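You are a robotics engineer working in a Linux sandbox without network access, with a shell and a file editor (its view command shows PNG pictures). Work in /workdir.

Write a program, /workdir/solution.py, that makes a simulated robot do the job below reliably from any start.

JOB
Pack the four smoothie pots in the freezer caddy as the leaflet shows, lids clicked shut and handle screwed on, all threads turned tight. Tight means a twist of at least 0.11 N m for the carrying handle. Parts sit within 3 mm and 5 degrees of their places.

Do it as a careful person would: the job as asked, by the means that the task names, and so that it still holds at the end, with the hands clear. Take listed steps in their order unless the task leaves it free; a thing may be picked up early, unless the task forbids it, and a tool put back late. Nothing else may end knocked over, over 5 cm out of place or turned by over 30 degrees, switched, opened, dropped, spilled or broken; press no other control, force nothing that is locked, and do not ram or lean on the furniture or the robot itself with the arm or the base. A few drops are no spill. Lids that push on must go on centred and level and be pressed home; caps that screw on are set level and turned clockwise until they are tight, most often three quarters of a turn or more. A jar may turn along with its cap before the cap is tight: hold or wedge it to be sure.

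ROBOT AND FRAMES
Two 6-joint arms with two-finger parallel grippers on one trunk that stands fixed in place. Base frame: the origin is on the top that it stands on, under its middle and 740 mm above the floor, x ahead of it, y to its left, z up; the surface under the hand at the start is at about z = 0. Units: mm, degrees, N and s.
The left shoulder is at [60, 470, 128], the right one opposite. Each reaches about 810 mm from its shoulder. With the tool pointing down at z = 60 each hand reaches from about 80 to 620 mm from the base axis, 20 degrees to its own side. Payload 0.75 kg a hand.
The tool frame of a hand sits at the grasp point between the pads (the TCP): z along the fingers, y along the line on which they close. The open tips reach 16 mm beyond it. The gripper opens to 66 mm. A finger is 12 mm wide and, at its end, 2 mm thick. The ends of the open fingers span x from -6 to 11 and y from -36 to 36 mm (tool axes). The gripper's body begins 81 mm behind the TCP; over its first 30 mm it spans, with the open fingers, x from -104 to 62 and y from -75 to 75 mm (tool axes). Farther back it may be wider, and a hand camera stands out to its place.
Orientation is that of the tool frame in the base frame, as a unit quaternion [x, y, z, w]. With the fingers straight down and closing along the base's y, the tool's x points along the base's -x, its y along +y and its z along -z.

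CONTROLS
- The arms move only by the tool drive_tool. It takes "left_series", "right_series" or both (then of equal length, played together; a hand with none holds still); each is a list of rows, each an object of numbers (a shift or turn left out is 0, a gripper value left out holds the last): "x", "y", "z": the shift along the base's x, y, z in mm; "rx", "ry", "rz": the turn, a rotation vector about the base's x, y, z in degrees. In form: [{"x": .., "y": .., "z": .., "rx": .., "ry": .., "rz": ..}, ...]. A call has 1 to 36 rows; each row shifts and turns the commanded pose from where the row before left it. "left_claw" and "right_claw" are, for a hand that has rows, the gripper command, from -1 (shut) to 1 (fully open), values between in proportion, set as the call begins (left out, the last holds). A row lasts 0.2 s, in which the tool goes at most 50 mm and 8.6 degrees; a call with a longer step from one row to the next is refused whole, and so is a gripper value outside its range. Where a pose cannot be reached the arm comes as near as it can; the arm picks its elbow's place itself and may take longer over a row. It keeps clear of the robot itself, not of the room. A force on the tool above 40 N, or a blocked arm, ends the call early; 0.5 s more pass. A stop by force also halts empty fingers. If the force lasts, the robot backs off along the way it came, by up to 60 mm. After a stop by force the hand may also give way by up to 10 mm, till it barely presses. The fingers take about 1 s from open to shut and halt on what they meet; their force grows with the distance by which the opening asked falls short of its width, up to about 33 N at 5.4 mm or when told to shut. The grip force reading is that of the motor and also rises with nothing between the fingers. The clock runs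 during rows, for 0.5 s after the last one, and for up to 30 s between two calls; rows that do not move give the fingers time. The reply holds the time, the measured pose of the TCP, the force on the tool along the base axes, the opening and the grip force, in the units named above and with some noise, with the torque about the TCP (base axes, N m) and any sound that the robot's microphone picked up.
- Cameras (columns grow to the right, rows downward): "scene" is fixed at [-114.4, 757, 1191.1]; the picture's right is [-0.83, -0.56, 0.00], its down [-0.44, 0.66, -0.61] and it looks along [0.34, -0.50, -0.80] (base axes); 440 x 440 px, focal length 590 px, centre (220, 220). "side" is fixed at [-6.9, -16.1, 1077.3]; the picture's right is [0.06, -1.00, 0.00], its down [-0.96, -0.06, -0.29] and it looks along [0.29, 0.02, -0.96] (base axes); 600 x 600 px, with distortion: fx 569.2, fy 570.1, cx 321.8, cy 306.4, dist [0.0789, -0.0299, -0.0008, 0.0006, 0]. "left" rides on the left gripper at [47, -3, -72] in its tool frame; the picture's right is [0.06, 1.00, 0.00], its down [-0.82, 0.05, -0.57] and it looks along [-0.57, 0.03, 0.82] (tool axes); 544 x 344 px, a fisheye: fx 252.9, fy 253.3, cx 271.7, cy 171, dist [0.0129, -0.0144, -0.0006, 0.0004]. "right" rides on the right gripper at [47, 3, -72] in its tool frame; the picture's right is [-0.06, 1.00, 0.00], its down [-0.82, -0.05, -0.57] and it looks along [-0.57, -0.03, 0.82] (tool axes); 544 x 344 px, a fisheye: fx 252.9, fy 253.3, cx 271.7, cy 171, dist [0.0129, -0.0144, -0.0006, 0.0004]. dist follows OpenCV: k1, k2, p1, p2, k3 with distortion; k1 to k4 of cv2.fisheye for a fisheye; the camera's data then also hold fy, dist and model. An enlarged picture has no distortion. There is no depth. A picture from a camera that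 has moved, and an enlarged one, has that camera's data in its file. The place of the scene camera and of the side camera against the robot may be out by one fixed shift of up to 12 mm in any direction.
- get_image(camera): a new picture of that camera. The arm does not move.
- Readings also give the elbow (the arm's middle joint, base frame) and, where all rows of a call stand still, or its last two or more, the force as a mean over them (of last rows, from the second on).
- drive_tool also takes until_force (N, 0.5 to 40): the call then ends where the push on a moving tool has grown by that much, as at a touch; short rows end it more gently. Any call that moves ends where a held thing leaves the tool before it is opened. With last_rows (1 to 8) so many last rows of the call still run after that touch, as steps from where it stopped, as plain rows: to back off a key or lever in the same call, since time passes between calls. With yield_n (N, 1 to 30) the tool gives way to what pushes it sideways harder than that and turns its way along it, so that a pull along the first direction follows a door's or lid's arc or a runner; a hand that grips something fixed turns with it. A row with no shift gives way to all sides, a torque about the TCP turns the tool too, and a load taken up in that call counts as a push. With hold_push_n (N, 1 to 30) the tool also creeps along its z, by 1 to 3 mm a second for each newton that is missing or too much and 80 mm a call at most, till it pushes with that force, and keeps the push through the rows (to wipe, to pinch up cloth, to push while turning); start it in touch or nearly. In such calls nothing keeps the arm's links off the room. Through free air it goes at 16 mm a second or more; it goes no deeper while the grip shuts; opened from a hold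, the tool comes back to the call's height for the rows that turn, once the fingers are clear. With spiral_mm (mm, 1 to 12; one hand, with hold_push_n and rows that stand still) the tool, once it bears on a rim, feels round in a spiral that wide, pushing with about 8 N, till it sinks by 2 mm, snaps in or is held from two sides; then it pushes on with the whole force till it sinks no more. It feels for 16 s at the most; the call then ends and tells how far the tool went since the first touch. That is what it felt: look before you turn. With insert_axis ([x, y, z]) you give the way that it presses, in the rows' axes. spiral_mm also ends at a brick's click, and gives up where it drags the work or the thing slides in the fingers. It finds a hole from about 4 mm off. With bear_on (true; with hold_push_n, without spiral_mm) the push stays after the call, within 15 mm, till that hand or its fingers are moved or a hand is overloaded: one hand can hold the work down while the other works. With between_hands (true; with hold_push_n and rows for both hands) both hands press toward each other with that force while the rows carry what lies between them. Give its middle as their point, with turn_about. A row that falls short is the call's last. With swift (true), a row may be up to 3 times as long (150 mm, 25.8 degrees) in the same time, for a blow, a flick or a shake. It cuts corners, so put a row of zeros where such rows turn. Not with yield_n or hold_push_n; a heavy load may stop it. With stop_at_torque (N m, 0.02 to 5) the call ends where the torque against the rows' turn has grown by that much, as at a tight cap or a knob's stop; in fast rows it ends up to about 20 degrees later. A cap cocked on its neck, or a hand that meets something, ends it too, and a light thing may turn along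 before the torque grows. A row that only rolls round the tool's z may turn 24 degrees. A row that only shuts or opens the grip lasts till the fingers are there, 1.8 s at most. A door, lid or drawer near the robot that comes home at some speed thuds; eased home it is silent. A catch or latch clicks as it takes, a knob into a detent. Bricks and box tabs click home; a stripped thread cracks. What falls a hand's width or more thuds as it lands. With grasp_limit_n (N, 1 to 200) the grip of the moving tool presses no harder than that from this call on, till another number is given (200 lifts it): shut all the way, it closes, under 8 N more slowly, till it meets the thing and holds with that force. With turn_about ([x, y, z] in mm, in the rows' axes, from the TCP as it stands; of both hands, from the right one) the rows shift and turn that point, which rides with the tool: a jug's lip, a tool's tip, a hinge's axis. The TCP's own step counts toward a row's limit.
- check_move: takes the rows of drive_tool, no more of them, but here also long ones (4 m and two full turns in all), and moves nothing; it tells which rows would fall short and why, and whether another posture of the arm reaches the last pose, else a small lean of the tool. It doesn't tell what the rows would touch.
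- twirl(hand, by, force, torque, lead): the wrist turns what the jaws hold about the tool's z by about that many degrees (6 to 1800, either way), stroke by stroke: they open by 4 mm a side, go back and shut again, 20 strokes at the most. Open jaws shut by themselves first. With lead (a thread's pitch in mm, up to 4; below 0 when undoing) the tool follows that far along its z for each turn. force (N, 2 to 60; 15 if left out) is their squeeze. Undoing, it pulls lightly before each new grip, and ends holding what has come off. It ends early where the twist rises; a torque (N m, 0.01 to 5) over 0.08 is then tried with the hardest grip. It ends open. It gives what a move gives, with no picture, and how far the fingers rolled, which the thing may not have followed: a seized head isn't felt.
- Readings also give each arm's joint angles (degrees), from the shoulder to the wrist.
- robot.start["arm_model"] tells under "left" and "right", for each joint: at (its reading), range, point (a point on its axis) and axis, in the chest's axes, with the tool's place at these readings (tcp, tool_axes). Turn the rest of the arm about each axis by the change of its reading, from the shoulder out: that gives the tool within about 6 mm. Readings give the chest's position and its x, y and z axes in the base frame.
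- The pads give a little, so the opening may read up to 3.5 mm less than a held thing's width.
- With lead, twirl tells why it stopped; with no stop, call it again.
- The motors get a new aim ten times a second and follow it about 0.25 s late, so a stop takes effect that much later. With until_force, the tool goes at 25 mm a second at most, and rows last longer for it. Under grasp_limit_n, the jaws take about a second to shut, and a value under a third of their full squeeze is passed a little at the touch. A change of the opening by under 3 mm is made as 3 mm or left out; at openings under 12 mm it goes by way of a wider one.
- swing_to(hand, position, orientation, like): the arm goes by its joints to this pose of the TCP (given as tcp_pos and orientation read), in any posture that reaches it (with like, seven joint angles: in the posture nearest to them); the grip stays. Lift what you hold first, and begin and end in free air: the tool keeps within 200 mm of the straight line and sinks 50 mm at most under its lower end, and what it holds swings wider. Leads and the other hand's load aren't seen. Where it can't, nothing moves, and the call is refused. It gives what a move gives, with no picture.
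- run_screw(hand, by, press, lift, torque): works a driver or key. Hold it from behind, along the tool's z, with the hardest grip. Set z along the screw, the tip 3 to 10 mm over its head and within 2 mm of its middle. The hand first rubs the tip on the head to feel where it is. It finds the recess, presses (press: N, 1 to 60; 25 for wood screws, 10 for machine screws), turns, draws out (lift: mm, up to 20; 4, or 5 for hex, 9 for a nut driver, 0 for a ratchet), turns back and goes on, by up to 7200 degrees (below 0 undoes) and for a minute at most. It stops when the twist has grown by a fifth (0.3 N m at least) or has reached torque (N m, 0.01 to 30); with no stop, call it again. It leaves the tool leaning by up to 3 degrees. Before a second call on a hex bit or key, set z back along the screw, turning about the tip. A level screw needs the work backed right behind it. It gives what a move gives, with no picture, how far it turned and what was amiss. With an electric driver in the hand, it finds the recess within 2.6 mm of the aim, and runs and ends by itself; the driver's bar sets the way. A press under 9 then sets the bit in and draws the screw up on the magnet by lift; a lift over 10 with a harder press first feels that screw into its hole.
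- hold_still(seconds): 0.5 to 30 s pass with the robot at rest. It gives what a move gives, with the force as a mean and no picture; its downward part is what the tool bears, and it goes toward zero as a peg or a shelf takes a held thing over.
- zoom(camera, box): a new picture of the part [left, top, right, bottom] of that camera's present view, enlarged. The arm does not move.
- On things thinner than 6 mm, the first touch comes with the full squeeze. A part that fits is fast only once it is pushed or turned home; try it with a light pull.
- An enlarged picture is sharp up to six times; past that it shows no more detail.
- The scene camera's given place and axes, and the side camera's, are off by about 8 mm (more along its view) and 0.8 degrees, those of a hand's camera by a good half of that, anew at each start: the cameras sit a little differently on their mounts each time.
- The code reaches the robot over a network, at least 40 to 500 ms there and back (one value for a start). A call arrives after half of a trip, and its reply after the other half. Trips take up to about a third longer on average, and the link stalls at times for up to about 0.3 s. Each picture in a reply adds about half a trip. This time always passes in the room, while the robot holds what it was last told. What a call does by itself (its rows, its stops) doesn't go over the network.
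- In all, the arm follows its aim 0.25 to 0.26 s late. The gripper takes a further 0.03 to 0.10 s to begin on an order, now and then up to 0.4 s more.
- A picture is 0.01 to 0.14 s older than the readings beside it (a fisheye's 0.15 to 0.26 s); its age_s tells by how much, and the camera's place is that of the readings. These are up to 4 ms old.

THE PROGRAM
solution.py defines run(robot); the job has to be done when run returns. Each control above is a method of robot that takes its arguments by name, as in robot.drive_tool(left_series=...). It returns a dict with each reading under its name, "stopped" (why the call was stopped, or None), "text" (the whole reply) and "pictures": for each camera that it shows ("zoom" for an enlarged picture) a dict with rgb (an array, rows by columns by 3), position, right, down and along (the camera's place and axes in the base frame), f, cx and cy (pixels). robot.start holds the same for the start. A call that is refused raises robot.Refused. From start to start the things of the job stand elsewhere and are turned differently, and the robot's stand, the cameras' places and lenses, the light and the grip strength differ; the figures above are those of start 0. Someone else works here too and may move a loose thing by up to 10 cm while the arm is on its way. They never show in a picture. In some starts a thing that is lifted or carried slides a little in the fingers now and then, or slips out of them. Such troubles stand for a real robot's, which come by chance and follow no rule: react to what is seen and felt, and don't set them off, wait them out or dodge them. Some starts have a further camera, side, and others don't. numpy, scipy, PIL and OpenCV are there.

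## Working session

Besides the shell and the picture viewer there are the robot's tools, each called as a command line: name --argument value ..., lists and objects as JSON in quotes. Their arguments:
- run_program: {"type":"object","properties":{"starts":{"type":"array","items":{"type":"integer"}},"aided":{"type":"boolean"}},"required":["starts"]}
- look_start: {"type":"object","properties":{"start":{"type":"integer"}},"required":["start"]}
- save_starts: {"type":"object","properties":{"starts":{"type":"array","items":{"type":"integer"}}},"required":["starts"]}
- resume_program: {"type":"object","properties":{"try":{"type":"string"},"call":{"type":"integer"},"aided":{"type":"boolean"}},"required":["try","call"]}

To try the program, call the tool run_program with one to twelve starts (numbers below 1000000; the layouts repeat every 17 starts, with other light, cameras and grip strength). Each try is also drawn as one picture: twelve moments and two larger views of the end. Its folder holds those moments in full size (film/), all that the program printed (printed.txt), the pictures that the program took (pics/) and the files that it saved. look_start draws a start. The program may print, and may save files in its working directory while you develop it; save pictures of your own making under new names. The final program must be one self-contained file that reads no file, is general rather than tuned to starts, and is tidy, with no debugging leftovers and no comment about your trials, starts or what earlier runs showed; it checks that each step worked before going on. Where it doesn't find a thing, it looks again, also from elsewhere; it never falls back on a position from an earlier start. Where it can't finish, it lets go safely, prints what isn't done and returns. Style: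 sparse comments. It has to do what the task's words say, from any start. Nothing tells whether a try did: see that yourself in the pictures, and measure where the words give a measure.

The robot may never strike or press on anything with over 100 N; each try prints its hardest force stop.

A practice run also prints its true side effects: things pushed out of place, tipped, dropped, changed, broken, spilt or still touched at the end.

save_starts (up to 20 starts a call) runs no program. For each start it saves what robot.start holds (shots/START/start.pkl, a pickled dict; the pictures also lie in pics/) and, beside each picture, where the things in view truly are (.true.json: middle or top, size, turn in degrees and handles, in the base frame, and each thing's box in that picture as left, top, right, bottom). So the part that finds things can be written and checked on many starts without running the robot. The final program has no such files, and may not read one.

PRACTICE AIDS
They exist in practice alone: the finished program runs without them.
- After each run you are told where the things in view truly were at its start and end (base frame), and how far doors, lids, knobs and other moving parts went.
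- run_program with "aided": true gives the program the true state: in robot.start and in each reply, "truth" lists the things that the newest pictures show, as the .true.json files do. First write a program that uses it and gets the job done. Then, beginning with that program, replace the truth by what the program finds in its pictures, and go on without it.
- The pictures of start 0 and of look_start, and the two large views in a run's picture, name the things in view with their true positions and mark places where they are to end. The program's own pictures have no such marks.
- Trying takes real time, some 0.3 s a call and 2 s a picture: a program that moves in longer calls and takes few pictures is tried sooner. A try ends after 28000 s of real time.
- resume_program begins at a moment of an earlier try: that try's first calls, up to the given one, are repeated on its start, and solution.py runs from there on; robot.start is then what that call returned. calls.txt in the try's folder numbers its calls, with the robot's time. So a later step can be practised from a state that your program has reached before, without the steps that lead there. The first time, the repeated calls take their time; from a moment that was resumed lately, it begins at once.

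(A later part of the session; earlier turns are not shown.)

```bash
cd /workdir; cat src/d_spot.py src/e_fit.py
```

```text
# ---------------------------------------------------------------- finding things

class Kind:
    """A kind of part: its convex pieces as clouds of points, its colour, its grip, and the tilt it rights itself from."""

    def __init__(self, name, pieces, colour=None, force=3.0, bite=6.0, rights=28, square=False, rough=0.25):
        self.name, self.pieces, self.colour, self.rough = name, pieces, colour, rough
        self.force, self.bite, self.rights, self.square = force, bite, rights, square
        self.cloud = np.concatenate(pieces)
        self.radius, self.half = self.cloud[:, 0].max(), self.cloud[:, 2].max()


def lathe(*rings):
    return np.concatenate([circle(radius, z) for radius, z in rings])


def drum(width, height, low, high):
    r, h = width / 2, height / 2
    return [lathe((r - low, -h), (r, low - h), (r, h - high), (r - high, h))]


def cube(width, rounding):
    corners = block(*[(-1, 1)] * 3) * (width / 2 - rounding)
    return [(corners[:, None] + rounding * unit(block(*[(-1, -0.4, 0, 0.4, 1)] * 3))).reshape(-1, 3)]


# A colour is (hue, its spread, least and most strength), against a white lid.
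POT = Kind("pot", [lathe((26.5, -30.2), (26.5, 31))], force=14, bite=20, rights=20)
LID = Kind("lid", drum(59.3, 12.3, 0, 1.35), (0, 1000, 0, 0.06), force=15, bite=6)
BLOCKS = {well: Kind(name + " block", drum(40.8, 22.1, 1.4, 2.6), colour, force=6, bite=8) for well, name, colour in (
    ("green", "spinach", (-131, 12, 0.3, 2)), ("orange", "carrot", (-51, 10, 0.45, 2)),
    ("pink", "raspberry", (20, 10, 0.3, 2)), ("purple", "blueberry", (56, 12, 0.3, 2)))}
BANANA = Kind("banana", drum(27.9, 24.1, 1.4, 1.8), (-78, 18, 0.12, 0.3))
MANGO = Kind("mango", cube(21.6, 2.3), (-78, 9, 0.35, 2), bite=5, square=True)
STRAWBERRY = Kind("strawberry", [lathe((10.3, -13.5), (13, -9), (14.1, -6), (13.75, -3), (12.9, 0), (11.4, 3), (9.9, 6),
                                       (7.6, 9), (5.85, 11), (3.8, 12.6), (1.3, 13.5))], (-7, 10, 0.45, 2), bite=19, rough=0.4)
KIWI = Kind("kiwi", drum(31.8, 18.4, 0.9, 2.5), (-104, 9, 0.45, 2), bite=6.5)
FRUIT = {"green": BANANA, "orange": MANGO, "pink": STRAWBERRY, "purple": KIWI}
HANDLE = Kind("handle", [lathe((15.1, 50), (17.5, 47.5), (17.5, 30.6), (6.6, 24.4)), lathe((6.6, 24.4), (6.6, -28)),
                         lathe((6.6, -28), (9.6, -34), (9.6, -50))], (118, 18, 0.4, 2), force=20, bite=15, rights=0, rough=0.4)
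SHAFT = 13.2
DECK_TINT = np.array([-0.11, 0.06])


def likeness(kind, tone):
    middle, spread, least, most = kind.colour
    hue, strength = np.degrees(np.arctan2(tone[..., 1], tone[..., 0])), norm(tone[..., :2])
    off = np.maximum(least - strength, 0) / (0.25 * least + 1e-3) + np.maximum(strength - most, 0) / 0.05
    return np.exp(-0.5 * (wrap(hue - middle) / spread) ** 2 - 0.5 * off ** 2)


def around(image, radius, count):
    """Copies of a map, shifted to points on a circle."""
    return np.array([np.roll(image, -np.round(at[:2]).astype(int), (0, 1)) for at in circle(radius, 0, count)])


def blob_score(kind, tone, step):
    """High where a patch of this kind's size and colour stands out from all that is round it."""
    radius = max(0.92 * kind.radius, 12)
    inner = around(tone, 0.62 * radius / step, 8)
    colour = inner.mean(0)
    spread = norm(inner - colour).mean(0)
    gaps = around(tone, (radius + 8) / step, 12) - colour
    contrast = np.sort(norm(gaps), 0)[2]
    score = likeness(kind, colour) * np.maximum(contrast - spread, 0) / (contrast + spread + 0.06)
    return score * (np.median(gaps[..., 2], 0) < -0.01) if kind is LID else score


def strip_score(tone, step):
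    """High on a narrow white strip, as a lid on its edge makes."""
    blue = tone[..., 1] + tone[..., 2] / 0.3
    strip = cv2.morphologyEx(blue, cv2.MORPH_TOPHAT, np.ones((int(32 / step),) * 2, np.uint8))
    return cv2.blur(likeness(LID, tone) * np.minimum(strip, 0.5), (int(14 / step),) * 2)


def rim_score(view, grid, step):
    """High where the faint outline of a standing pot shows."""
    image = np.log(view.rgb[..., 2].astype(np.float32) + 20)
    directions = circle(1, 0, 28)[:, :2]

    def ring(z, radius):
        flat = cv2.GaussianBlur(sample(image, view.project(grid + UP * z)), (0, 0), 0.6)
        slope = np.stack(np.gradient(flat), -1)
        slope /= norm(slope)[..., None] + 0.008 * step
        parts = [np.roll(abs(slope @ d) - abs(slope @ (d[1], -d[0])), -np.round(d * radius / step).astype(int), (0, 1))
                 for d in directions]
        return np.mean(parts, 0)

    return np.max([ring(foot + 62, 26.8) + ring(foot + 62, 23.2) + ring(foot + 1, 26) for foot in (0, 8)], 0)


def peaks(score, grid, step, gap, count):
    found, score = [], cv2.GaussianBlur(score.astype(np.float32), (0, 0), 2 / step)
    for _ in range(count):
        cell = np.unravel_index(score.argmax(), score.shape)
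        found.append((grid[cell][:2], float(score[cell])))
        score[norm(grid - grid[cell]) < gap] = -1
    return found


def spot_fallen(kind, views, caddy, known):
    """The places over the caddy where these views show most of this kind's colour, apart from the known parts."""
    span = np.arange(-99, 100, 3)
    points = carry(caddy, [block(span, span, [z]) for z in range(26, 104, 4)])
    score = 0
    for view in views:
        like = likeness(kind, cv2.GaussianBlur(view.tones, (0, 0), 1.5)) * view.free * (view.rgb.max(2) > 40)
        for cloud in known:
            cv2.fillConvexPoly(like, cv2.convexHull(view.project(cloud).astype(np.int32)), 0)
        like = cv2.GaussianBlur(like.astype(np.float32), (0, 0), 0.5 * kind.radius * scale_at(view, caddy[:3, 3] + 55 * UP))
        score = score + np.sqrt(sample(like, view.project(points))) / len(views)
    found = []
    for _ in range(3):
        cell = np.unravel_index(score.argmax(), score.shape)
        found.append((points[cell], score[cell]))
        score[norm((points - points[cell])[..., :2]) < kind.radius + 8] = 0
    return found


def spot(kinds, views, centre, half, step, keep_out, height=18):
    """For each kind, the places where these views show it, best first, with their scores."""
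    grid = ground(centre, half, step, 0)
    totals = {kind: np.zeros((2,) + grid.shape[:2]) for kind in kinds}
    for view in views:
        near = norm(grid[..., :2] - view.pose[:2, 3]) < 1.3 * view.pose[2, 3] + 60
        if not near.any():
            continue
        part = ndimage.find_objects(near.astype(np.uint8))[0]
        cells = grid[part]
        ray = cells - view.pose[:3, 3]
        steep = (abs(ray[..., 2]) / norm(ray)) ** 4
        inside = np.pad(np.ones(np.maximum(np.array(steep.shape) - 2, 0), np.float32), 1)
        uv, free = view.project(cells + UP * height), view.free
        tone = cv2.GaussianBlur(sample(view.tones, uv), (0, 0), 1.6 / step)
        for kind in kinds:
            clear = sample(free, uv) * inside
            if kind is POT:
                clear = clear * sample(free, view.project(cells + UP * 68))
            clear = cv2.blur(clear, (int((2 * kind.radius + 8) / step),) * 2, borderType=cv2.BORDER_CONSTANT)
            weight = steep * np.clip(5 * clear - 4, 0, 1)
            if kind is POT:
                score = rim_score(view, cells, step)
            else:
                score = strip_score(tone, step) if kind is LID and height > LID.radius else blob_score(kind, tone, step)
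            totals[kind][(slice(None),) + part] += [score * weight, weight]
    return {kind: peaks(~keep_out(grid) * total / (weight + 0.1), grid, step, 1.7 * kind.radius, 7)
            for kind, (total, weight) in totals.items()}


# ---------------------------------------------------------------- measuring things

POT_INSIDE = 24.0
POT_RIMS = ((POT.radius, POT.half), (POT_INSIDE, POT.half), (POT_INSIDE, 2.5 - POT.half))
HANDLE_RIMS = ((17.5, 47.5), (9.6, -34))


def outside(uv, hulls):
    shown = np.ones(len(uv), bool)
    for hull in hulls:
        shown &= [cv2.pointPolygonTest(hull.astype(np.float32), tuple(map(float, p)), True) < -2 for p in uv]
    return shown


def outline(kind, pose, view):
    """Points of the part, in its own frame, that show as edges; their pixels and normals."""
    camera = inverse(view.pose) @ pose
    hulls, found = [], []
    for piece in kind.pieces:
        uv = view.pixels(carry(camera, piece))
        order = cv2.convexHull(uv.astype(np.float32), returnPoints=False)[:, 0]
        hulls.append((piece[order], uv[order]))
    for points, uv in hulls:
        sides = np.roll(uv, -1, 0) - uv
        ends = np.r_[0, np.cumsum(norm(sides) + 1e-9)]
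        marks = (np.arange(64) + 0.5) / 64 * ends[-1]
        i = np.searchsorted(ends, marks) - 1
        share = ((marks - ends[i]) / np.diff(ends)[i])[:, None]
        points = points[i] * (1 - share) + np.roll(points, -1, 0)[i] * share
        at = view.pixels(carry(camera, points))
        normals = unit(np.c_[sides[i, 1], -sides[i, 0]])
        normals *= np.sign(((at - uv.mean(0)) * normals).sum(1))[:, None]
        shown = outside(at, [other for _, other in hulls if other is not uv])
        found.append((points[shown], at[shown], normals[shown]))
    # A pot's rims show through it; from above, the glossy handle's stand out more than its outline.
    from_above = angle_between(view.pose[:3, 3] - pose[:3, 3], pose[:3, 2]) < 30
    for radius, z in POT_RIMS if kind is POT else HANDLE_RIMS if kind is HANDLE and from_above else ():
        points, away = circle(radius, z, 32), circle(1, 0, 32) @ pose[:3, :3].T
        at, normals = outward(view, carry(pose, points), np.cross(pose[:3, 2], away), away)
        shown = outside(at, [uv for piece, (_, uv) in zip(kind.pieces, hulls) if piece[:, 2].min() > z - 1e-6 and kind is HANDLE])
        found.append((points[shown], at[shown], normals[shown]))
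    return [np.concatenate(part) for part in zip(*found)]


def edge_image(kind, view):
    """The picture as this kind's edges show best in it."""
    weights = {POT: (0.5, 0.5, 2), HANDLE: (0.7, 0.7, 1.5), LID: (1, 1, 1.2), BANANA: (1, 1, 1.2)}.get(kind, (1, 1, 0.5))
    if weights not in view.weighted:
        view.weighted[weights] = cv2.GaussianBlur(view.tones * np.float32(weights), (0, 0), 0.9)
    return view.weighted[weights]


def scale_at(view, point):
    """Pixels to a millimetre."""
    return view.data["f"] / norm(point - view.pose[:3, 3])


def slide(kind, view, pose, reach):
    """Shifts the part across the line of sight, by up to reach mm, to where its outline suits best."""
    _, uv, normals = outline(kind, pose, view)
    scale, sight = scale_at(view, pose[:3, 3]), unit(pose[:3, 3] - view.pose[:3, 3])
    steps, change = slopes(edge_image(kind, view), view.free, uv, normals, 1.6 * reach * scale, max(0.9, 0.2 * scale))
    change = ndimage.gaussian_filter1d(change / (change + (0.008 if kind is POT else 0.02)), 0.8 * scale, axis=1)
    across = swing(view.pose[:3, 2], sight) @ view.pose[:3, :2]
    shifts = ground((0, 0), reach, 0.5, 0)[..., :2].reshape(-1, 2)
    in_picture = view.project(pose[:3, 3] + across.T) - view.project(pose[:3, 3])
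    cells = np.clip(((shifts @ in_picture @ normals.T - steps[0]) * 2).round().astype(int), 0, len(steps) - 1)
    suits = change[np.arange(len(uv)), cells].mean(1) - 0.02 * (norm(shifts) / reach) ** 2
    return moved(pose, across @ shifts[suits.argmax()]), suits.max()


def fit(kind, views, pose, spread=(10, 10, 10, 20, 20, 20), axes=np.eye(3), reaches=(1.6, 1.2, 0.8, 0.5), first=None):
    """The part's pose as the views show it, and the share of its outline that agrees.

    spread tells how far the pose may be from the first, in mm and degrees along and about the axes.
    """
    images, first = [edge_image(kind, view) for view in views], pose if first is None else first
    for reach in reaches:
        matches, count = [], 0
        for view, image in zip(views, images):
            points, uv, normals = outline(kind, pose, view)
            scale = scale_at(view, pose[:3, 3])
            edge, good = find_edges(image, view.free, uv, normals, max(reach * scale, 2), 0.003 if kind is POT else 0.008,
                                    max(0.9, reach * scale / 8))
            count += (sample(view.free, uv[None]) > 0.99).sum()
            matches.append((view, points[good], edge[good], normals[good] / scale))
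        if sum(len(m[1]) for m in matches) < 15:
            return first, 0.0

        def misfit(v):
            trial = moved(pose, v[:3], v[3:])
            return np.concatenate([((view.project(carry(trial, points)) - edge) * normals).sum(1)
                                   for view, points, edge, normals in matches])

        v = np.zeros(6)
        jac = np.array([misfit(0.05 * e) - misfit(v) for e in np.eye(6)]).T / 0.05
        hold = np.kron(np.eye(2), axes.T) / np.array(spread)[:, None]
        start, drift = misfit(v), hold @ difference(pose, first)
        for soft in reach * np.array([1, 0.6, 0.4, 0.3, 0.25, 0.25]):
            weight = 1 / (1 + ((start + jac @ v) / soft) ** 2) / (0.3 + 0.25 * reach) ** 2
            v = -np.linalg.solve(jac.T * weight @ jac + hold.T @ hold, jac.T * weight @ start + hold.T @ drift)
        gaps, pose = misfit(v), moved(pose, v[:3], v[3:])
    return pose, float(np.exp(-0.5 * (gaps / kind.rough) ** 2).sum() / max(count, 30))


def rested(kind, rot, place, floor):
    """The pose of a part that is turned like this and touches a floor at this height."""
    return frame(rot, (*place[:2], floor - (kind.cloud @ rot[2]).min()))


def tilt_of(pose):
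    return angle_between(pose[:3, 2], UP)


def flipped(pose):
    return pose @ frame(turn([180, 0, 0]))


def toppled(kind, pose):
    """Where a part comes to rest that is let go on its edge."""
    if tilt_of(pose) > np.degrees(np.arctan2(kind.radius, kind.half)):
        return pose
    foot = min(carry(pose, kind.cloud), key=lambda point: point[2])
    return frame(swing(pose[:3, 2], UP), foot) @ frame(pos=-foot) @ pose


def seed_misfit(view, pose):
    """The share of a strawberry's near side that is bare on the flank, or seeded on the cut end."""
    flank = np.concatenate([circle(radius, z, 24) for radius, z in ((13.4, -2), (12.4, 1), (10.9, 4), (9.1, 7))])
    cut = np.concatenate([circle(radius, -13.5, 24) for radius in (4, 8)])
    points = carry(pose, np.r_[flank, cut])
    normals = np.r_[unit(flank + 6 * UP), np.tile(-UP, (len(cut), 1))] @ pose[:3, :3].T
    facing = (normals * unit(view.pose[:3, 3] - points)).sum(1)
    scale, uv = scale_at(view, pose[:3, 3]), view.project(points[None])
    yellowness = cv2.GaussianBlur(-view.tones[..., 0] - view.tones[..., 1], (0, 0), 0.15 * scale)
    seeds = cv2.morphologyEx(yellowness, cv2.MORPH_TOPHAT, np.ones((int(2.2 * scale),) * 2, np.uint8)) > 0.45
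    apart = sample(cv2.distanceTransform((~seeds).astype(np.uint8), cv2.DIST_L2, 3), uv)[0] / scale
    wrong = np.r_[apart[:len(flank)] > 3.8, apart[len(flank):] < 2.8]
    weight = np.maximum(facing - 0.15, 0) * sample(view.free, uv)[0]
    return wrong @ weight / (weight.sum() + 1)


def agreement(kind, views, pose):
    """The share of the outline that agrees when each view may be a little off, and the colour inside it."""
    shares = []
    for view in views:
        own, share = fit(kind, [view], pose, (0.15, 0.15, 0.15, 0.3, 0.3, 0.3), reaches=(1, 0.5))
        if kind.colour:
            inner = np.concatenate([piece.mean(0) + 0.75 * (piece - piece.mean(0)) for piece in kind.pieces])
            uv = view.project(carry(own, inner[None]))
            washed_out = (sample(view.rgb, uv).min(-1) > 225) * (kind in (LID, BANANA))
            like = np.maximum(likeness(kind, sample(view.tones, uv)), washed_out)[sample(view.free, uv) > 0.99]
            share *= len(like) and min(1.0, 3 * float(np.percentile(like, 75)))
        shares.append(share * max(1 - 2 * seed_misfit(view, own), 0) if kind is STRAWBERRY else share)
    return float(np.mean(shares))


def top_end(kind, views, pose):
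    """1 or -1 for the end that has a slice's seeds or a lid's closed top; 0 if neither end shows."""
    facing, end, view = max(((end * pose[:3, 2] @ unit(view.pose[:3, 3] - pose[:3, 3] - end * kind.half * pose[:3, 2]), end, view)
                             for view in views for end in (1, -1)), key=lambda item: item[0])
    if facing < (0.4 if kind is LID else 0.25):
        return 0
    radii = np.arange(23, 27.6, 0.5) if kind is LID else np.arange(5.5, 9, 0.25)
    uv = view.project(carry(pose, [circle(radius, end * kind.half, 180) for radius in radii]))
    grey = sample(cv2.blur(view.rgb[..., 1].astype(np.float32), (3, 3) if kind is LID else (1, 1)), uv)
    if kind is LID:
        return end if np.median(np.ptp(grey, axis=0) / (grey.max(0) + 1)) < 0.13 else -end
    specks = grey.min(0) < 0.85 * ndimage.grey_closing(grey.min(0), 15, mode="wrap")
    return end if specks.mean() > 0.1 else -end


def handle_guesses(view, place, base):
    grid = ground(place, 120, 2, base + 18)
    blue = likeness(HANDLE, sample(view.tones, view.project(grid))) * sample(view.free, view.project(grid)) > 0.4
    labels, count = ndimage.label(ndimage.binary_closing(blue, iterations=2))
    if not count:
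        return []
    points = grid[labels == 1 + np.bincount(labels.ravel())[1:].argmax()]
    way = np.linalg.svd(points - points.mean(0), full_matrices=False)[2][0]
    along = (points - points.mean(0)) @ way
    middle = points.mean(0) + way * (along.min() + along.max()) / 2
    return [rested(HANDLE, yawed(bearing(way) + flip) @ turn([0, tilt, 0]), middle, base + floor)
            for flip in (0, 180) for tilt, floor in ((85, 0), (85, 8), (78, 0), (72, 0), (92, 0))]


def edge_field(view, blur):
    """The direction of faint edges, as a vector with twice their angle."""
    gy, gx = np.gradient(cv2.GaussianBlur(edge_image(POT, view), (0, 0), view.data["f"] / 600), axis=(0, 1))
    power = (gx * gx + gy * gy).sum(2)
    weight = view.free / (power + 0.002 ** 2) / (1 + (cv2.dilate(power, np.ones((7, 7), np.uint8)) / 0.09 ** 2) ** 2)
    return cv2.GaussianBlur(np.stack([(gy * gy - gx * gx).sum(2) * weight, -2 * (gx * gy).sum(2) * weight], -1), (0, 0), blur)


def pot_score(view, field, places, axes):
    """How well the edges run along the two ends and sides of pots with these middles and axes."""
    curves = [np.r_[ring, ring[:1]] for ring in (circle(25.6, z, 18) for z in (-29, 30.5))]
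    curves += [block([x], [0], np.linspace(-30, 30, 8)) for x in (-26, 26)]
    firsts = np.flatnonzero(np.concatenate([np.arange(len(curve))[::-1] for curve in curves]))
    axes, places = axes @ view.pose[:3, :3], carry(inverse(view.pose), places)
    sides = unit(np.cross(axes, places))
    uv = view.pixels(np.float32(places[:, None] + np.concatenate(curves) @ np.stack([sides, np.cross(axes, sides), axes], 1)))
    steps = uv[:, firsts + 1] - uv[:, firsts]
    seen, dx, dy, length = sample(field, uv[:, firsts] + steps / 2), steps[..., 0], steps[..., 1], norm(steps) + 1e-3
    return ((seen[..., 0] * (dx * dx - dy * dy) + seen[..., 1] * 2 * dx * dy) / length).sum(1) / length.sum(1)


def spot_pots(views, centre, half, floors, tilts, keep_out=None):
    """Tries many poses of a pot and refines the best; gives poses and their scores, best first."""
    rng, count = np.random.default_rng(0), int(min(0.4 * half * half * len(floors) * len(tilts), 3e6))
    tilt, way = np.radians(rng.choice(tilts, count)), rng.uniform(0, 2 * np.pi, count)
    axes = np.c_[np.sin(tilt) * np.cos(way), np.sin(tilt) * np.sin(way), np.cos(tilt)]
    places = np.c_[centre[:2] + rng.uniform(-half, half, (count, 2)),
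                   rng.choice(floors, count) + POT.radius * np.sin(tilt) + POT.half * np.cos(tilt)]
    for blur in (2, 1.3, 0.9, 0.6):
        if blur < 2:
            places, axes = (np.r_[v, np.repeat(v, 200, 0) + rng.normal(0, spread * blur, (200 * len(v), 3))]
                            for v, spread in ((places, 1.3), (axes, 0.05)))
        axes, total, weight = unit(axes), np.zeros(len(axes)), np.zeros(len(axes))
        allowed = True if keep_out is None else ~keep_out(places)
        for view in views:
            field = edge_field(view, blur * view.data["f"] / (view.pose[2, 3] - 10))
            steep = unit(view.pose[:3, 3] - places)[:, 2] ** 4
            inside = (abs(view.project(places) / view.rgb.shape[1::-1] - 0.5) < 0.45).all(1)
            near = np.flatnonzero((steep > 0.15) & inside & allowed)
            for part in np.array_split(near, len(near) // 20000 + 1) if len(near) else ():
                total[part] += steep[part] * pot_score(view, field, places[part], axes[part])
                weight[part] += steep[part]
        score, kept = total / (weight + 0.2), []
        for i in np.argsort(-score)[:20000]:
            if len(kept) < 100 and (norm(places[kept] - places[i]) + 20 * norm(axes[kept] - axes[i]) > 8).all():
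                kept.append(i)
        places, axes, score = places[kept], axes[kept], score[kept]
    return [(frame(swing(UP, axis), place), s) for place, axis, s in zip(places, axes, score)]


def pot_guesses(views, place, floors):
    """Poses of a pot: upright on a floor, and any way up."""
    yield [rested(POT, np.eye(3), place, floor) for floor in floors or (DECK, WELL_FLOOR)]
    poses = [pose for pose, _ in spot_pots(views, place, 18, floors or range(14, 44, 2), range(0, 91, 5))[:3]]
    yield poses
    yield [flipped(pose) for pose in poses]


def resting_guesses(kind, view, place, floors):
    """Poses of a part on a floor: upright, tilted and lying."""
    spins = range(0, 90, 15) if kind.square else (0,)
    upright = [rested(kind, yawed(spin), place, floor) for spin in spins for floor in floors]
    if kind is HANDLE:
        return upright, handle_guesses(view, place, floors[0])
    tilted = [rested(kind, turn(yawed(way)[0] * tilt) @ yawed(spin), place, floor) for floor in floors
              for way in range(0, 360, 45) for tilt in ((10, 22, 36) if kind is LID else (14, 28)) for spin in spins[::2]]
    lying = [rested(kind, yawed(way) @ turn([0, 127 if kind is STRAWBERRY else 90, 0]), place, floor)
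             for way in range(0, 360 if kind is STRAWBERRY else 180, 15) for floor in floors if not kind.square]
    return upright, tilted, lying


def free_guesses(kind, place):
    """Poses of a part with its middle at this place, more and more tilted."""
    bands = ((0, 20), (40, 60), (80, 100, 125)[:3 if kind in (STRAWBERRY, HANDLE) else 1])
    return [[frame(turn(yawed(way)[0] * tilt) @ yawed(spin), place) for tilt in tilts for way in range(0, 360, 24 if tilt else 360)
             for spin in range(0, 90, 22 if kind.square else 90)] for tilts in bands[:2 if kind.square else 3]]


def crossed(kind, view, other, pose):
    """The pose, moved along one view's line of sight to where the other view shows the part."""
    ray = unit(pose[:3, 3] - view.pose[:3, 3])
    seen = slide(kind, other, pose, 10)[0][:3, 3]
    both = np.c_[ray, unit(seen - other.pose[:3, 3])]
    return moved(pose, ray * np.clip(np.linalg.lstsq(both, seen - pose[:3, 3], rcond=None)[0][0], -25, 25))


def locate(kind, views, place, floors):
    """The pose of a loose part near this place, however it lies, and how well that agrees.

    With no floors given, the part may rest on anything.
    """
    if kind is POT:
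        groups = pot_guesses(views, place, floors)
    else:
        groups = resting_guesses(kind, views[0], place, floors) if floors else free_guesses(kind, place)
    results = [(0.0, frame(pos=place))]
    for guesses in groups:
        for pose, _ in sorted((slide(kind, views[0], guess, 8) for guess in guesses), key=lambda r: -r[1])[:4]:
            pose = fit(kind, views[:1], pose, (4, 4, 3, 8, 8, 10), reaches=(4, 3, 2) if kind is HANDLE else (1.6, 1.2))[0]
            for pose in [pose] + [crossed(kind, views[0], other, pose) for other in views[1:2]]:
                if len(views) > 1:
                    pose = fit(kind, views, pose, reaches=(2.5, 1.6))[0]
                pose = fit(kind, views, pose)[0]
                afloat = abs(carry(pose, kind.cloud)[:, 2].min() - floors).min() if floors else 0
                results.append((agreement(kind, views, pose) - min(0.04 * max(afloat - 4, 0), 0.2), pose))
                if results[-1][0] > 0.8:
                    break
        if max(r[0] for r in results) > 0.8 and kind is not STRAWBERRY:
            break
    share, pose = max(results, key=lambda r: r[0])
    return pose, share
```

```bash
cd /workdir; cat src/c_caddy.py src/f_room.py src/g_setup.py
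```

```text
# ---------------------------------------------------------------- the caddy

DECK, STUD, WELL_FLOOR, POT_BED, RIM = 36.0, 48.0, 14.0, 18.0, 76.0
WELLS = {"green": (-44, 44), "orange": (44, 44), "pink": (-44, -44), "purple": (44, -44)}
RING_HUES = {"green": (-105, 35), "orange": (-42, 14), "pink": (2, 22), "purple": (45, 22)}
RING = 33.0


def spot_caddy(view, centre, half):
    """A rough pose of the caddy from its four coloured rings, and the score of the match."""
    step = 2.0
    grid = ground(centre, half, step, DECK)
    uv = view.project(grid)
    rgb, free = sample(view.rgb, uv), sample(view.free, uv)
    tint = chroma(rgb)
    blueness = np.where((free > 0.5) & (rgb[..., 1] > 90), tint[..., 1] - tint[..., 0], -9)
    deck = blueness >= np.sort(blueness.ravel())[-2500]
    tint = tint - np.median(tint[deck], 0)
    hue, strength = np.degrees(np.arctan2(tint[..., 1], tint[..., 0])), np.clip(norm(tint) / 0.25, 0, 1)
    radius = norm(ground((0, 0), 44, step, 0))
    zones = [(radius > 27) & (radius < 34), (radius > 37) & (radius < 44)]
    kernel = (zones[0] / zones[0].sum() - zones[1] / zones[1].sum()).astype(np.float32)
    rings = {}
    for name, (middle, spread) in RING_HUES.items():
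        like = strength * np.exp(-0.5 * (wrap(hue - middle) / spread) ** 2) * free * (rgb.max(-1) > 40)
        rings[name] = cv2.filter2D(like.astype(np.float32), -1, kernel, borderType=cv2.BORDER_CONSTANT)
    wide = {name: np.sqrt(ndimage.maximum_filter(np.maximum(r, 0), 7)) for name, r in rings.items()}
    best = (-1,)
    for yaw in range(0, 360, 4):
        cells = {name: np.round(yawed(yaw)[:2, :2] @ at / step).astype(int) for name, at in WELLS.items()}
        total = cv2.blur(sum(np.roll(wide[name], -cells[name], (0, 1)) for name in WELLS), (3, 3))
        if total.max() > best[0]:
            best = (total.max(), yaw, cells, np.array(np.unravel_index(total.argmax(), total.shape)))
    score, yaw, cells, cell = best
    pose = frame(yawed(yaw), grid[tuple(cell)] * [1, 1, 0])
    seen = []
    for name in WELLS:
        low = np.clip(cell + cells[name] - 5, 0, len(grid) - 11)
        window = rings[name][low[0]:low[0] + 11, low[1]:low[1] + 11]
        seen.append(uv[tuple(low + np.unravel_index(window.argmax(), window.shape))])
    centres = [(*at, DECK) for at in WELLS.values()]

    def misfit(v):
        return np.r_[(view.project(carry(moved(pose, v[:3], v[3:]), centres)) - seen).ravel() / 2, v[2:5] / [15, 4, 4]]

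    v = least_squares(misfit, np.zeros(6), loss="soft_l1").x
    return moved(pose, v[:3], v[3:]), score / 4


def caddy_outline():
    ring = circle(1, 0, 72)
    points = [ring * RING + (*at, DECK) for at in WELLS.values()]
    outs = [-ring] * 4
    for quarter in range(4):
        points.append(block([95], np.linspace(-85, 85, 36), [DECK]) @ yawed(90 * quarter).T)
        outs.append(np.tile(yawed(90 * quarter)[:, 0], (36, 1)))
    return np.concatenate(points), np.concatenate(outs)


def fit_caddy(view, pose, reaches=(14, 8, 4, 3), stiffness=0.01, hidden=()):
    """The caddy's pose as this view shows it, how many points of its outline agree, and how many might."""
    points, outs = caddy_outline()
    image = view.rgb[..., 1:].astype(np.float32).mean(2)
    free, first = view.free.copy(), pose
    for cloud in hidden:
        cv2.fillConvexPoly(free, cv2.convexHull(np.clip(view.project(cloud), -4000, 4000).astype(np.int32)), 0)
    for reach in reaches:
        away = outs @ pose[:3, :3].T
        uv, normals = outward(view, carry(pose, points), np.cross(pose[:3, 2], away), away)
        edge, good = find_edges(image, free, uv, normals, reach, 2.5)
        if good.sum() < 40:
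            return first, 0, 0

        def misfit(v):
            trial = moved(pose, v[:3], v[3:])
            gaps = ((view.project(carry(trial, points[good])) - edge[good]) * normals[good]).sum(1)
            return np.r_[gaps, np.clip(stiffness * difference(trial, first)[2:5] * [1, 4, 4], -50, 50)]

        result = least_squares(misfit, np.zeros(6), loss="cauchy", f_scale=reach / 6)
        pose = moved(pose, result.x[:3], result.x[3:])
    return pose, (abs(result.fun[:-3]) < 0.7).sum(), (sample(free, uv[None]) > 0.99).sum()


def hide_caddy(view, pose):
    """Masks the caddy's own edges in a view: they look like a pot's."""
    curves = [circle(radius, z) + (*at, 0) for at in WELLS.values()
              for radius, z in ((RING, DECK), (27.5, DECK), (27, DECK - 6), (27, WELL_FLOOR))]
    curves.append(np.concatenate([block([95], np.linspace(-95, 95, 12), [DECK]) @ yawed(90 * i).T for i in range(4)]))
    pose = fit_caddy(view, pose, (10, 6, 4, 3), 0.3)[0]
    width = int(3 * scale_at(view, carry(pose, UP * DECK)))
    cv2.polylines(view.free, [view.project(carry(pose, curve)).astype(np.int32) for curve in curves], True, 0, max(width, 2))
    return view


def calibrate(sightings):
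    """Fits each arm's joint offsets to views of the caddy; gives the caddy's pose.

    A sighting is (arm, joints, the caddy's pose in the camera's frame).
    """
    arms = list(dict.fromkeys(arm for arm, _, _ in sightings))
    arm, q, seen = sightings[-1]
    guess = arm.true_pose(q) @ arm.mount @ seen
    spread = np.array([0.6, 0.4, 0.4, 2, 2, 4, 0.7, 0.5, 0.7, 0.4, 0.4, 0.4])

    def misfit(v):
        caddy = frame(yawed(v[2]), (v[0], v[1], 0))
        out = []
        for arm, w in zip(arms, v[3:].reshape(-1, 12)):
            arm.offset, arm.flange = w[:6], frame(turn(w[9:]), w[6:9] + FINGER_LINE)
            out.append(w / spread)
        for arm, q, seen in sightings:
            out.append(difference(arm.true_pose(q) @ arm.mount @ seen, caddy) / [0.5, 0.5, 0.5, 0.15, 0.15, 0.1])
        return np.concatenate(out)

    v = np.r_[guess[:2, 3], bearing(guess[:3, 0]), np.zeros(12 * len(arms))]
    v = least_squares(misfit, v, loss="soft_l1").x
    worst = abs(misfit(v)[12 * len(arms):]).reshape(-1, 6).max(1)
    return frame(yawed(v[2]), (v[0], v[1], 0)), worst


# ---------------------------------------------------------------- room to move

LEAFLET_HALF, LEAFLET_TOP, LEAFLET_SLOPE = 208.0, 275.0, 0.44
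BOARD = 8.0
MIDDLE, SPAN, CELL = np.array([280.0, 0.0]), 630.0, 2.5
STAND = [(0, 0, 50, 130), (-30, 0, 45, 900)] + [(60, y, *size) for y in (-470, 470) for size in ((112, 6), (73, 175))]


def spot_leaflet(views):
    """The middle of the leaflet's lower edge, from where pale paper meets the wooden top."""
    rim = np.r_[block([0], np.linspace(-200, 200, 30), [0]),
                [(LEAFLET_SLOPE * z, y, z) for y in (-LEAFLET_HALF, LEAFLET_HALF) for z in range(10, 110, 12)]]
    inward = np.r_[np.tile([3, 0, 7], (30, 1)), np.tile([0, 7, 0], (9, 1)), np.tile([0, -7, 0], (9, 1))]
    places = block(np.arange(380, 600, 4), np.arange(-130, 131, 6), [0])
    total, weight = 0, 0
    for view in views:
        tone, free = view.tones, view.free
        pale = np.clip(1.5 - (tone[..., 0] - tone[..., 1]) / 0.15, 0, 1) * (view.rgb.max(2) > 90)
        inner, outer = (view.project(places[:, None] + rim + way * inward) for way in (1, -1))
        seen = sample(free, inner) * sample(free, outer) / norm(places[:, None] + rim - view.pose[:3, 3]) ** 2
        total = total + seen * (sample(pale.astype(np.float32), inner) - sample(pale.astype(np.float32), outer))
        weight = weight + seen
    score = (total / (weight + 4e-6)).mean(1)
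    return places[score.argmax()], score.max()


def bare_top(views):
    """A map of where the wooden top shows, free of the tray and the board."""
    grid = ground(MIDDLE, SPAN, CELL, 0)
    warmth = np.zeros(grid.shape[:2], np.float32)
    for view in views:
        uv = view.project(grid)
        tone = cv2.blur(sample(view.tones, uv), (2, 2))
        near = (norm(grid[..., :2] - view.pose[:2, 3]) < 1.2 * view.pose[2, 3]) & (sample(view.free, uv) > 0.99)
        warmth = np.maximum(warmth, near * np.minimum(tone[..., 0], -tone[..., 1]))
    return ndimage.binary_opening(warmth > 0.55 * np.median(warmth[warmth > 0.08]), iterations=2)


@lru_cache
def hand_points(width):
    """Points over the fingers, the gripper's body and the wrist, in the tool frame."""
    points = []
    for side in (-1, 1):
        rings = finger_points(width, side).reshape(4, 2, 2, 3)
        rings = np.concatenate([rings, rings.mean(1, keepdims=True)], 1).reshape(4, 6, 3)
        points += [(a + t * (b - a)) for a, b in zip(rings, rings[1:]) for t in np.arange(6) / 6]
    body = block(np.linspace(-104, 62, 9), np.linspace(-75, 75, 8), [-81, -125])
    return np.concatenate(points + [body, block([-45, 45], [-45, 45], [-180, -235])])


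class Thing:
    """A part: where it is, how it sits in a hand, and which well it has gone to."""

    def __init__(self, kind, place):
        self.kind, self.well = kind, None
        self.held = self.gripped = self.grip = self.origin = None
        self.share, self.tried, self.missed = 0.0, [], []
        self.assume(place)

    def assume(self, place):
        """Takes the thing to be at about this place; on the top, if no height is given."""
        self.pose = frame(pos=(*place, 20 if self.kind is HANDLE else 6 + self.kind.half)[:3])
        self.measured = False

    @property
    def at(self):
        return self.pose[:3, 3]

    @property
    def cloud(self):
        return carry(self.pose, self.kind.cloud)

    def columns(self):
        """Upright columns (x, y, radius, top) that hold the thing."""
        axis, half, radius = self.pose[:3, 2], self.kind.half, self.kind.radius * (1.3 if self.kind.square else 1)
        if self.kind is HANDLE and not self.measured:
            return [(*self.at[:2], 30, 110), (*self.at[:2], 100, 45)]
        ends = [self.at + axis * half * t for t in ((1,) if axis[2] > 0.999 else (-1, -0.5, 0, 0.5, 1))]
        return [(*end[:2], radius, end[2] + radius * norm(axis[:2])) for end in ends]


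class Room:
    """What stands where."""

    def __init__(self):
        self.caddy, self.things, self.bare = None, [], None
        self.leaflet, self.leaflet_half = np.array([435.0, 0, 0]), LEAFLET_HALF + 70

    def set_caddy(self, pose):
        pose = frame(yawed(bearing(pose[:3, 0])), pose[:3, 3] * [1, 1, 0])
        for thing in self.things:
            if thing.well:
                thing.pose = pose @ inverse(self.caddy) @ thing.pose
        self.caddy = pose

    def on_caddy(self, points, margin=0):
        return abs(carry(inverse(self.caddy), points)[..., :2]).max(-1) < 95 + margin

    def in_well(self, well):
        return [thing for thing in self.things if thing.well == well]

    def gap(self, points, but=()):
        """How far these points stay from all things; below 0 where they are in one."""
        columns = np.array(STAND + [c for thing in self.things if thing not in but for c in thing.columns()])
        beside = norm(points[:, None, :2] - columns[:, :2]) - columns[:, 2]
        gaps = [np.maximum(beside, points[:, 2:] - columns[:, 3]).min()]
        local = points - self.leaflet
        front = (LEAFLET_SLOPE * local[:, 2] - local[:, 0]) / np.hypot(1, LEAFLET_SLOPE) - 4
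        gaps.append(np.max([front, abs(local[:, 1]) - self.leaflet_half - 8, local[:, 2] - LEAFLET_TOP - 15], 0).min())
        if self.caddy is not None:
            local = carry(inverse(self.caddy), points)
            gaps.append(np.maximum(abs(local[:, :2]).max(1) - 95, local[:, 2] - DECK).min())
            gaps.append(np.maximum(norm(local[:, :2]) - 6, local[:, 2] - STUD).min())
        return min(gaps)

    def floor(self, points):
        """The height of the top, or of the tray or board, under these points."""
        cells = np.clip(((points[:, :2] - MIDDLE + SPAN) / CELL).round().astype(int), 0, len(self.bare) - 1)
        return np.where(self.bare[cells[:, 0], cells[:, 1]], 0.0, BOARD)

    def off_limits(self, points):
        """Where no loose part is looked for."""
        x, y = points[..., 0], points[..., 1]
        out = (x < -90) | (x > 700) | (abs(y) > 640) | (np.hypot(x, y) < 55) | (np.hypot(x - 60, abs(y) - 470) < 100)
        return out | (x > self.leaflet[0] - 8) & (abs(y - self.leaflet[1]) < self.leaflet_half + 5)

    def clearings(self, but):
        """Places on the bare top with room round them for setting a part down."""
        places = block(np.arange(70, 561, 35), np.arange(-490, 491, 35), [0])
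        return [place for place in places[~self.off_limits(places)]
                if not self.floor(place + np.r_[circle(40, 0, 16), circle(20, 0, 8)]).any()
                and self.gap(place[None], [but]) > 55]


# ---------------------------------------------------------------- getting ready

class Setup:
    """Moves the arms clear of things and calibrates them on the caddy."""

    def __init__(self, robot):
        self.robot, self.room = robot, Room()
        self.arms = [Arm(robot, side) for side in ("left", "right")]
        self.active = None

    def nearest(self, point):
        return min(self.arms, key=lambda arm: norm(point[:2] - arm.shoulder[:2]))

    def leaned(self, arm, pose, pivot, most=24):
        """The pose, leaned outward about the pivot as far as the arm's reach demands."""
        axis = np.cross(unit((pivot - arm.shoulder) * [1, 1, 0]), UP)
        for lean in range(0, most + 1, 2):
            trial = frame(turn(axis * lean), pivot) @ frame(pos=-pivot) @ pose
            if arm.solve(trial) is not None:
                return trial
        return None

    def raised(self, arm, pose, height, inward=0):
        """The pose at this height or above, leaned and drawn in or out till it can be reached."""
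        out = unit((pose[:3, 3] - arm.shoulder) * [1, 1, 0])
        pivot = [0, 0, TIP] if arm.load is None else carry(arm.load.held, [0, 0, -arm.load.kind.half])
        for shift in (0, -15, 15, -30, 30, -50, 50, -80, 80):
            trial = moved(pose, UP * max(height - pose[2, 3], 0) + (shift - inward) * out)
            trial = self.leaned(arm, trial, carry(trial, pivot), 14)
            if trial is not None:
                return trial
        raise Trouble("a pose is out of the %s arm's reach" % arm.side)

    def rise(self, arm, by, speed=15.0, claw=None):
        arm.go(self.raised(arm, arm.pose, arm.pose[2, 3] + by), speed, claw)

    def way(self, arm, goal, claw):
        """Poses that lead up as far as is needed, across, and down to the goal; None if there is no free way."""
        load, now = arm.load, arm.pose
        cloud = hand_points(round(max(arm.width, claw or 0)))
        if load is not None:
            cloud = np.r_[cloud, carry(load.held, load.kind.cloud[::4])]
        lowest = 30 if load is not None or norm((goal - now)[:2, 3]) < 70 else 85
        for margin, inward, height in product((11, 3), (0, 50, 120), np.arange(min(now[2, 3], goal[2, 3]), 340, 15)):
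            stops = [self.raised(arm, pose, height) if pose[2, 3] < height - 8 else pose for pose in (now, goal)]
            if inward:
                stops[1:1] = [self.raised(arm, pose, height, inward) for pose in stops]
            joints = [arm.q if pose is now else arm.solve(pose) for pose in stops]
            clouds = (carry(arm.true_pose(q), cloud) for leg in zip(joints, joints[1:]) for q in arm.route(*leg, 20))
            if all(self.room.gap(points, [load]) > margin and points[:, 2].min() > lowest for points in clouds):
                return [pose for pose in stops if pose is not now and pose is not goal]
        return None

    def travel(self, arm, goal, claw=None):
        if self.active not in (None, arm):
            self.park(self.active)
        self.active = arm
        stops = None if arm.solve(goal) is None else self.way(arm, goal, claw)
        if stops is None:
            raise Trouble("there is no free way for the %s arm" % arm.side)
        for pose in stops + [goal]:
            rise = pose[2, 3] - arm.pose[2, 3]
            across = norm((pose - arm.pose)[:2, 3]) > 0.5 * abs(rise)
            arm.go(pose, 35 if across else 25 if rise > 0 else 18, claw if across or pose is goal else None, 2 * (pose is goal))

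    def park(self, arm):
        self.active = None
        self.travel(arm, arm.posed([250, arm.sign * 370, 230]))
        self.active = None

    def face(self, arm, point, distance, slant=0.0, yaw=0.0, most=48):
        """Brings the camera to where the point shows well, as near to this yaw and, within most, this slant as may be."""
        tries = [(abs(more) + 0.3 * abs(aside) + 0.2 * back, slant + more, yaw + aside, distance + back)
                 for more in range(-32, 49, 8) if abs(more) <= most
                 for aside in (0, -30, 30, -60, 60, -110, 110, -150, 150) for back in (0, 40, 80)]
        for _, slant, yaw, distance in sorted(tries):
            pose = arm.posed(point, yaw, slant - 18)
            ray = pose[:3, :3] @ turn([0, -18, 0]) @ UP
            pose[:3, 3] = point - ray * distance - pose[:3, :3] @ arm.mount[:3, 3]
            points = carry(pose, hand_points(OPEN))
            if points[:, 2].min() > 45 and self.room.gap(points) > 18 and arm.solve(pose) is not None:
                self.travel(arm, pose, OPEN)
                return True
        return False

    def find_caddy(self):
        for arm in self.arms:
            for x, y in ((230, 150), (150, 190), (320, 170)):
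                self.travel(arm, arm.posed([x, arm.sign * y, 230], 0, 15), OPEN)
                pose, score = spot_caddy(arm.look(), (300, 0), 280)
                log("caddy spotted", round(score, 2), pose[:3, 3])  #dev
                if score > 0.25:
                    return self.room.set_caddy(pose)
        raise Trouble("the caddy was not found")

    def calibrate(self):
        for arm in self.arms:
            self.park(arm)
        self.find_caddy()
        sightings = []
        for arm in self.arms:
            centre, views, tints = self.room.caddy[:3, 3] + UP * DECK, [], []
            for yaw, slant, distance in ((0, 32, 250), (45, 22, 230), (-45, 22, 230),
                                         (0, 12, 210), (25, 42, 290), (-25, 42, 290)):
                if self.face(arm, centre, distance, slant, yaw):
                    views.append(arm.look(box=[140, 0, 404, 264]))
            arm.find_fingertips(views)
            for view in map(arm.placed, views):
                pose, count, _ = fit_caddy(view, spot_caddy(view, centre, 170)[0])
                if count > 80:
                    sightings.append((arm, view.q, inverse(view.pose) @ pose))
                    tints.append(chroma(sample(view.rgb, view.project(carry(pose, circle(18, DECK, 16)[None])))[0]))
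            if len(tints) < 3:
                raise Trouble("the %s hand's camera does not show the caddy well" % arm.side)
            arm.cast = np.median(np.concatenate(tints), 0) - DECK_TINT
        caddy, worst = calibrate(sightings)
        log("calibrated", worst, caddy[:3, 3])  #dev
        if np.sort(worst)[-2] > 8:
            raise Trouble("the caddy moved while it was measured")
        self.room.set_caddy(caddy)

    def see_caddy(self, view, reaches=(10, 6, 4, 3)):
        """Brings the caddy's pose up to date from a view; gives its pose in that view, or None."""
        hidden = [thing.cloud for thing in self.room.things if thing.kind is not POT and (thing.well or thing.held is not None)]
        caddy, count, possible = fit_caddy(view, self.room.caddy, reaches, 0.3, hidden)
        log("  caddy", count, possible, difference(caddy, self.room.caddy))  #dev
        if count < max(45, 0.35 * possible):
            return None
        self.room.set_caddy(caddy)
        return caddy

    def caddy_in(self, view):
        caddy = self.see_caddy(view)
        if caddy is None:
            raise Trouble("the caddy is not where it was")
        return caddy

    def check_caddy(self, arm):
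        for lost in (False, True):
            if lost:
                self.find_caddy()
            self.face(arm, self.room.caddy[:3, 3] + UP * DECK, 260, 25)
            if self.see_caddy(arm.look(box=[140, 0, 404, 264]), (25, 14, 8, 4, 3)) is not None:
                return
        raise Trouble("the caddy was not found")
```

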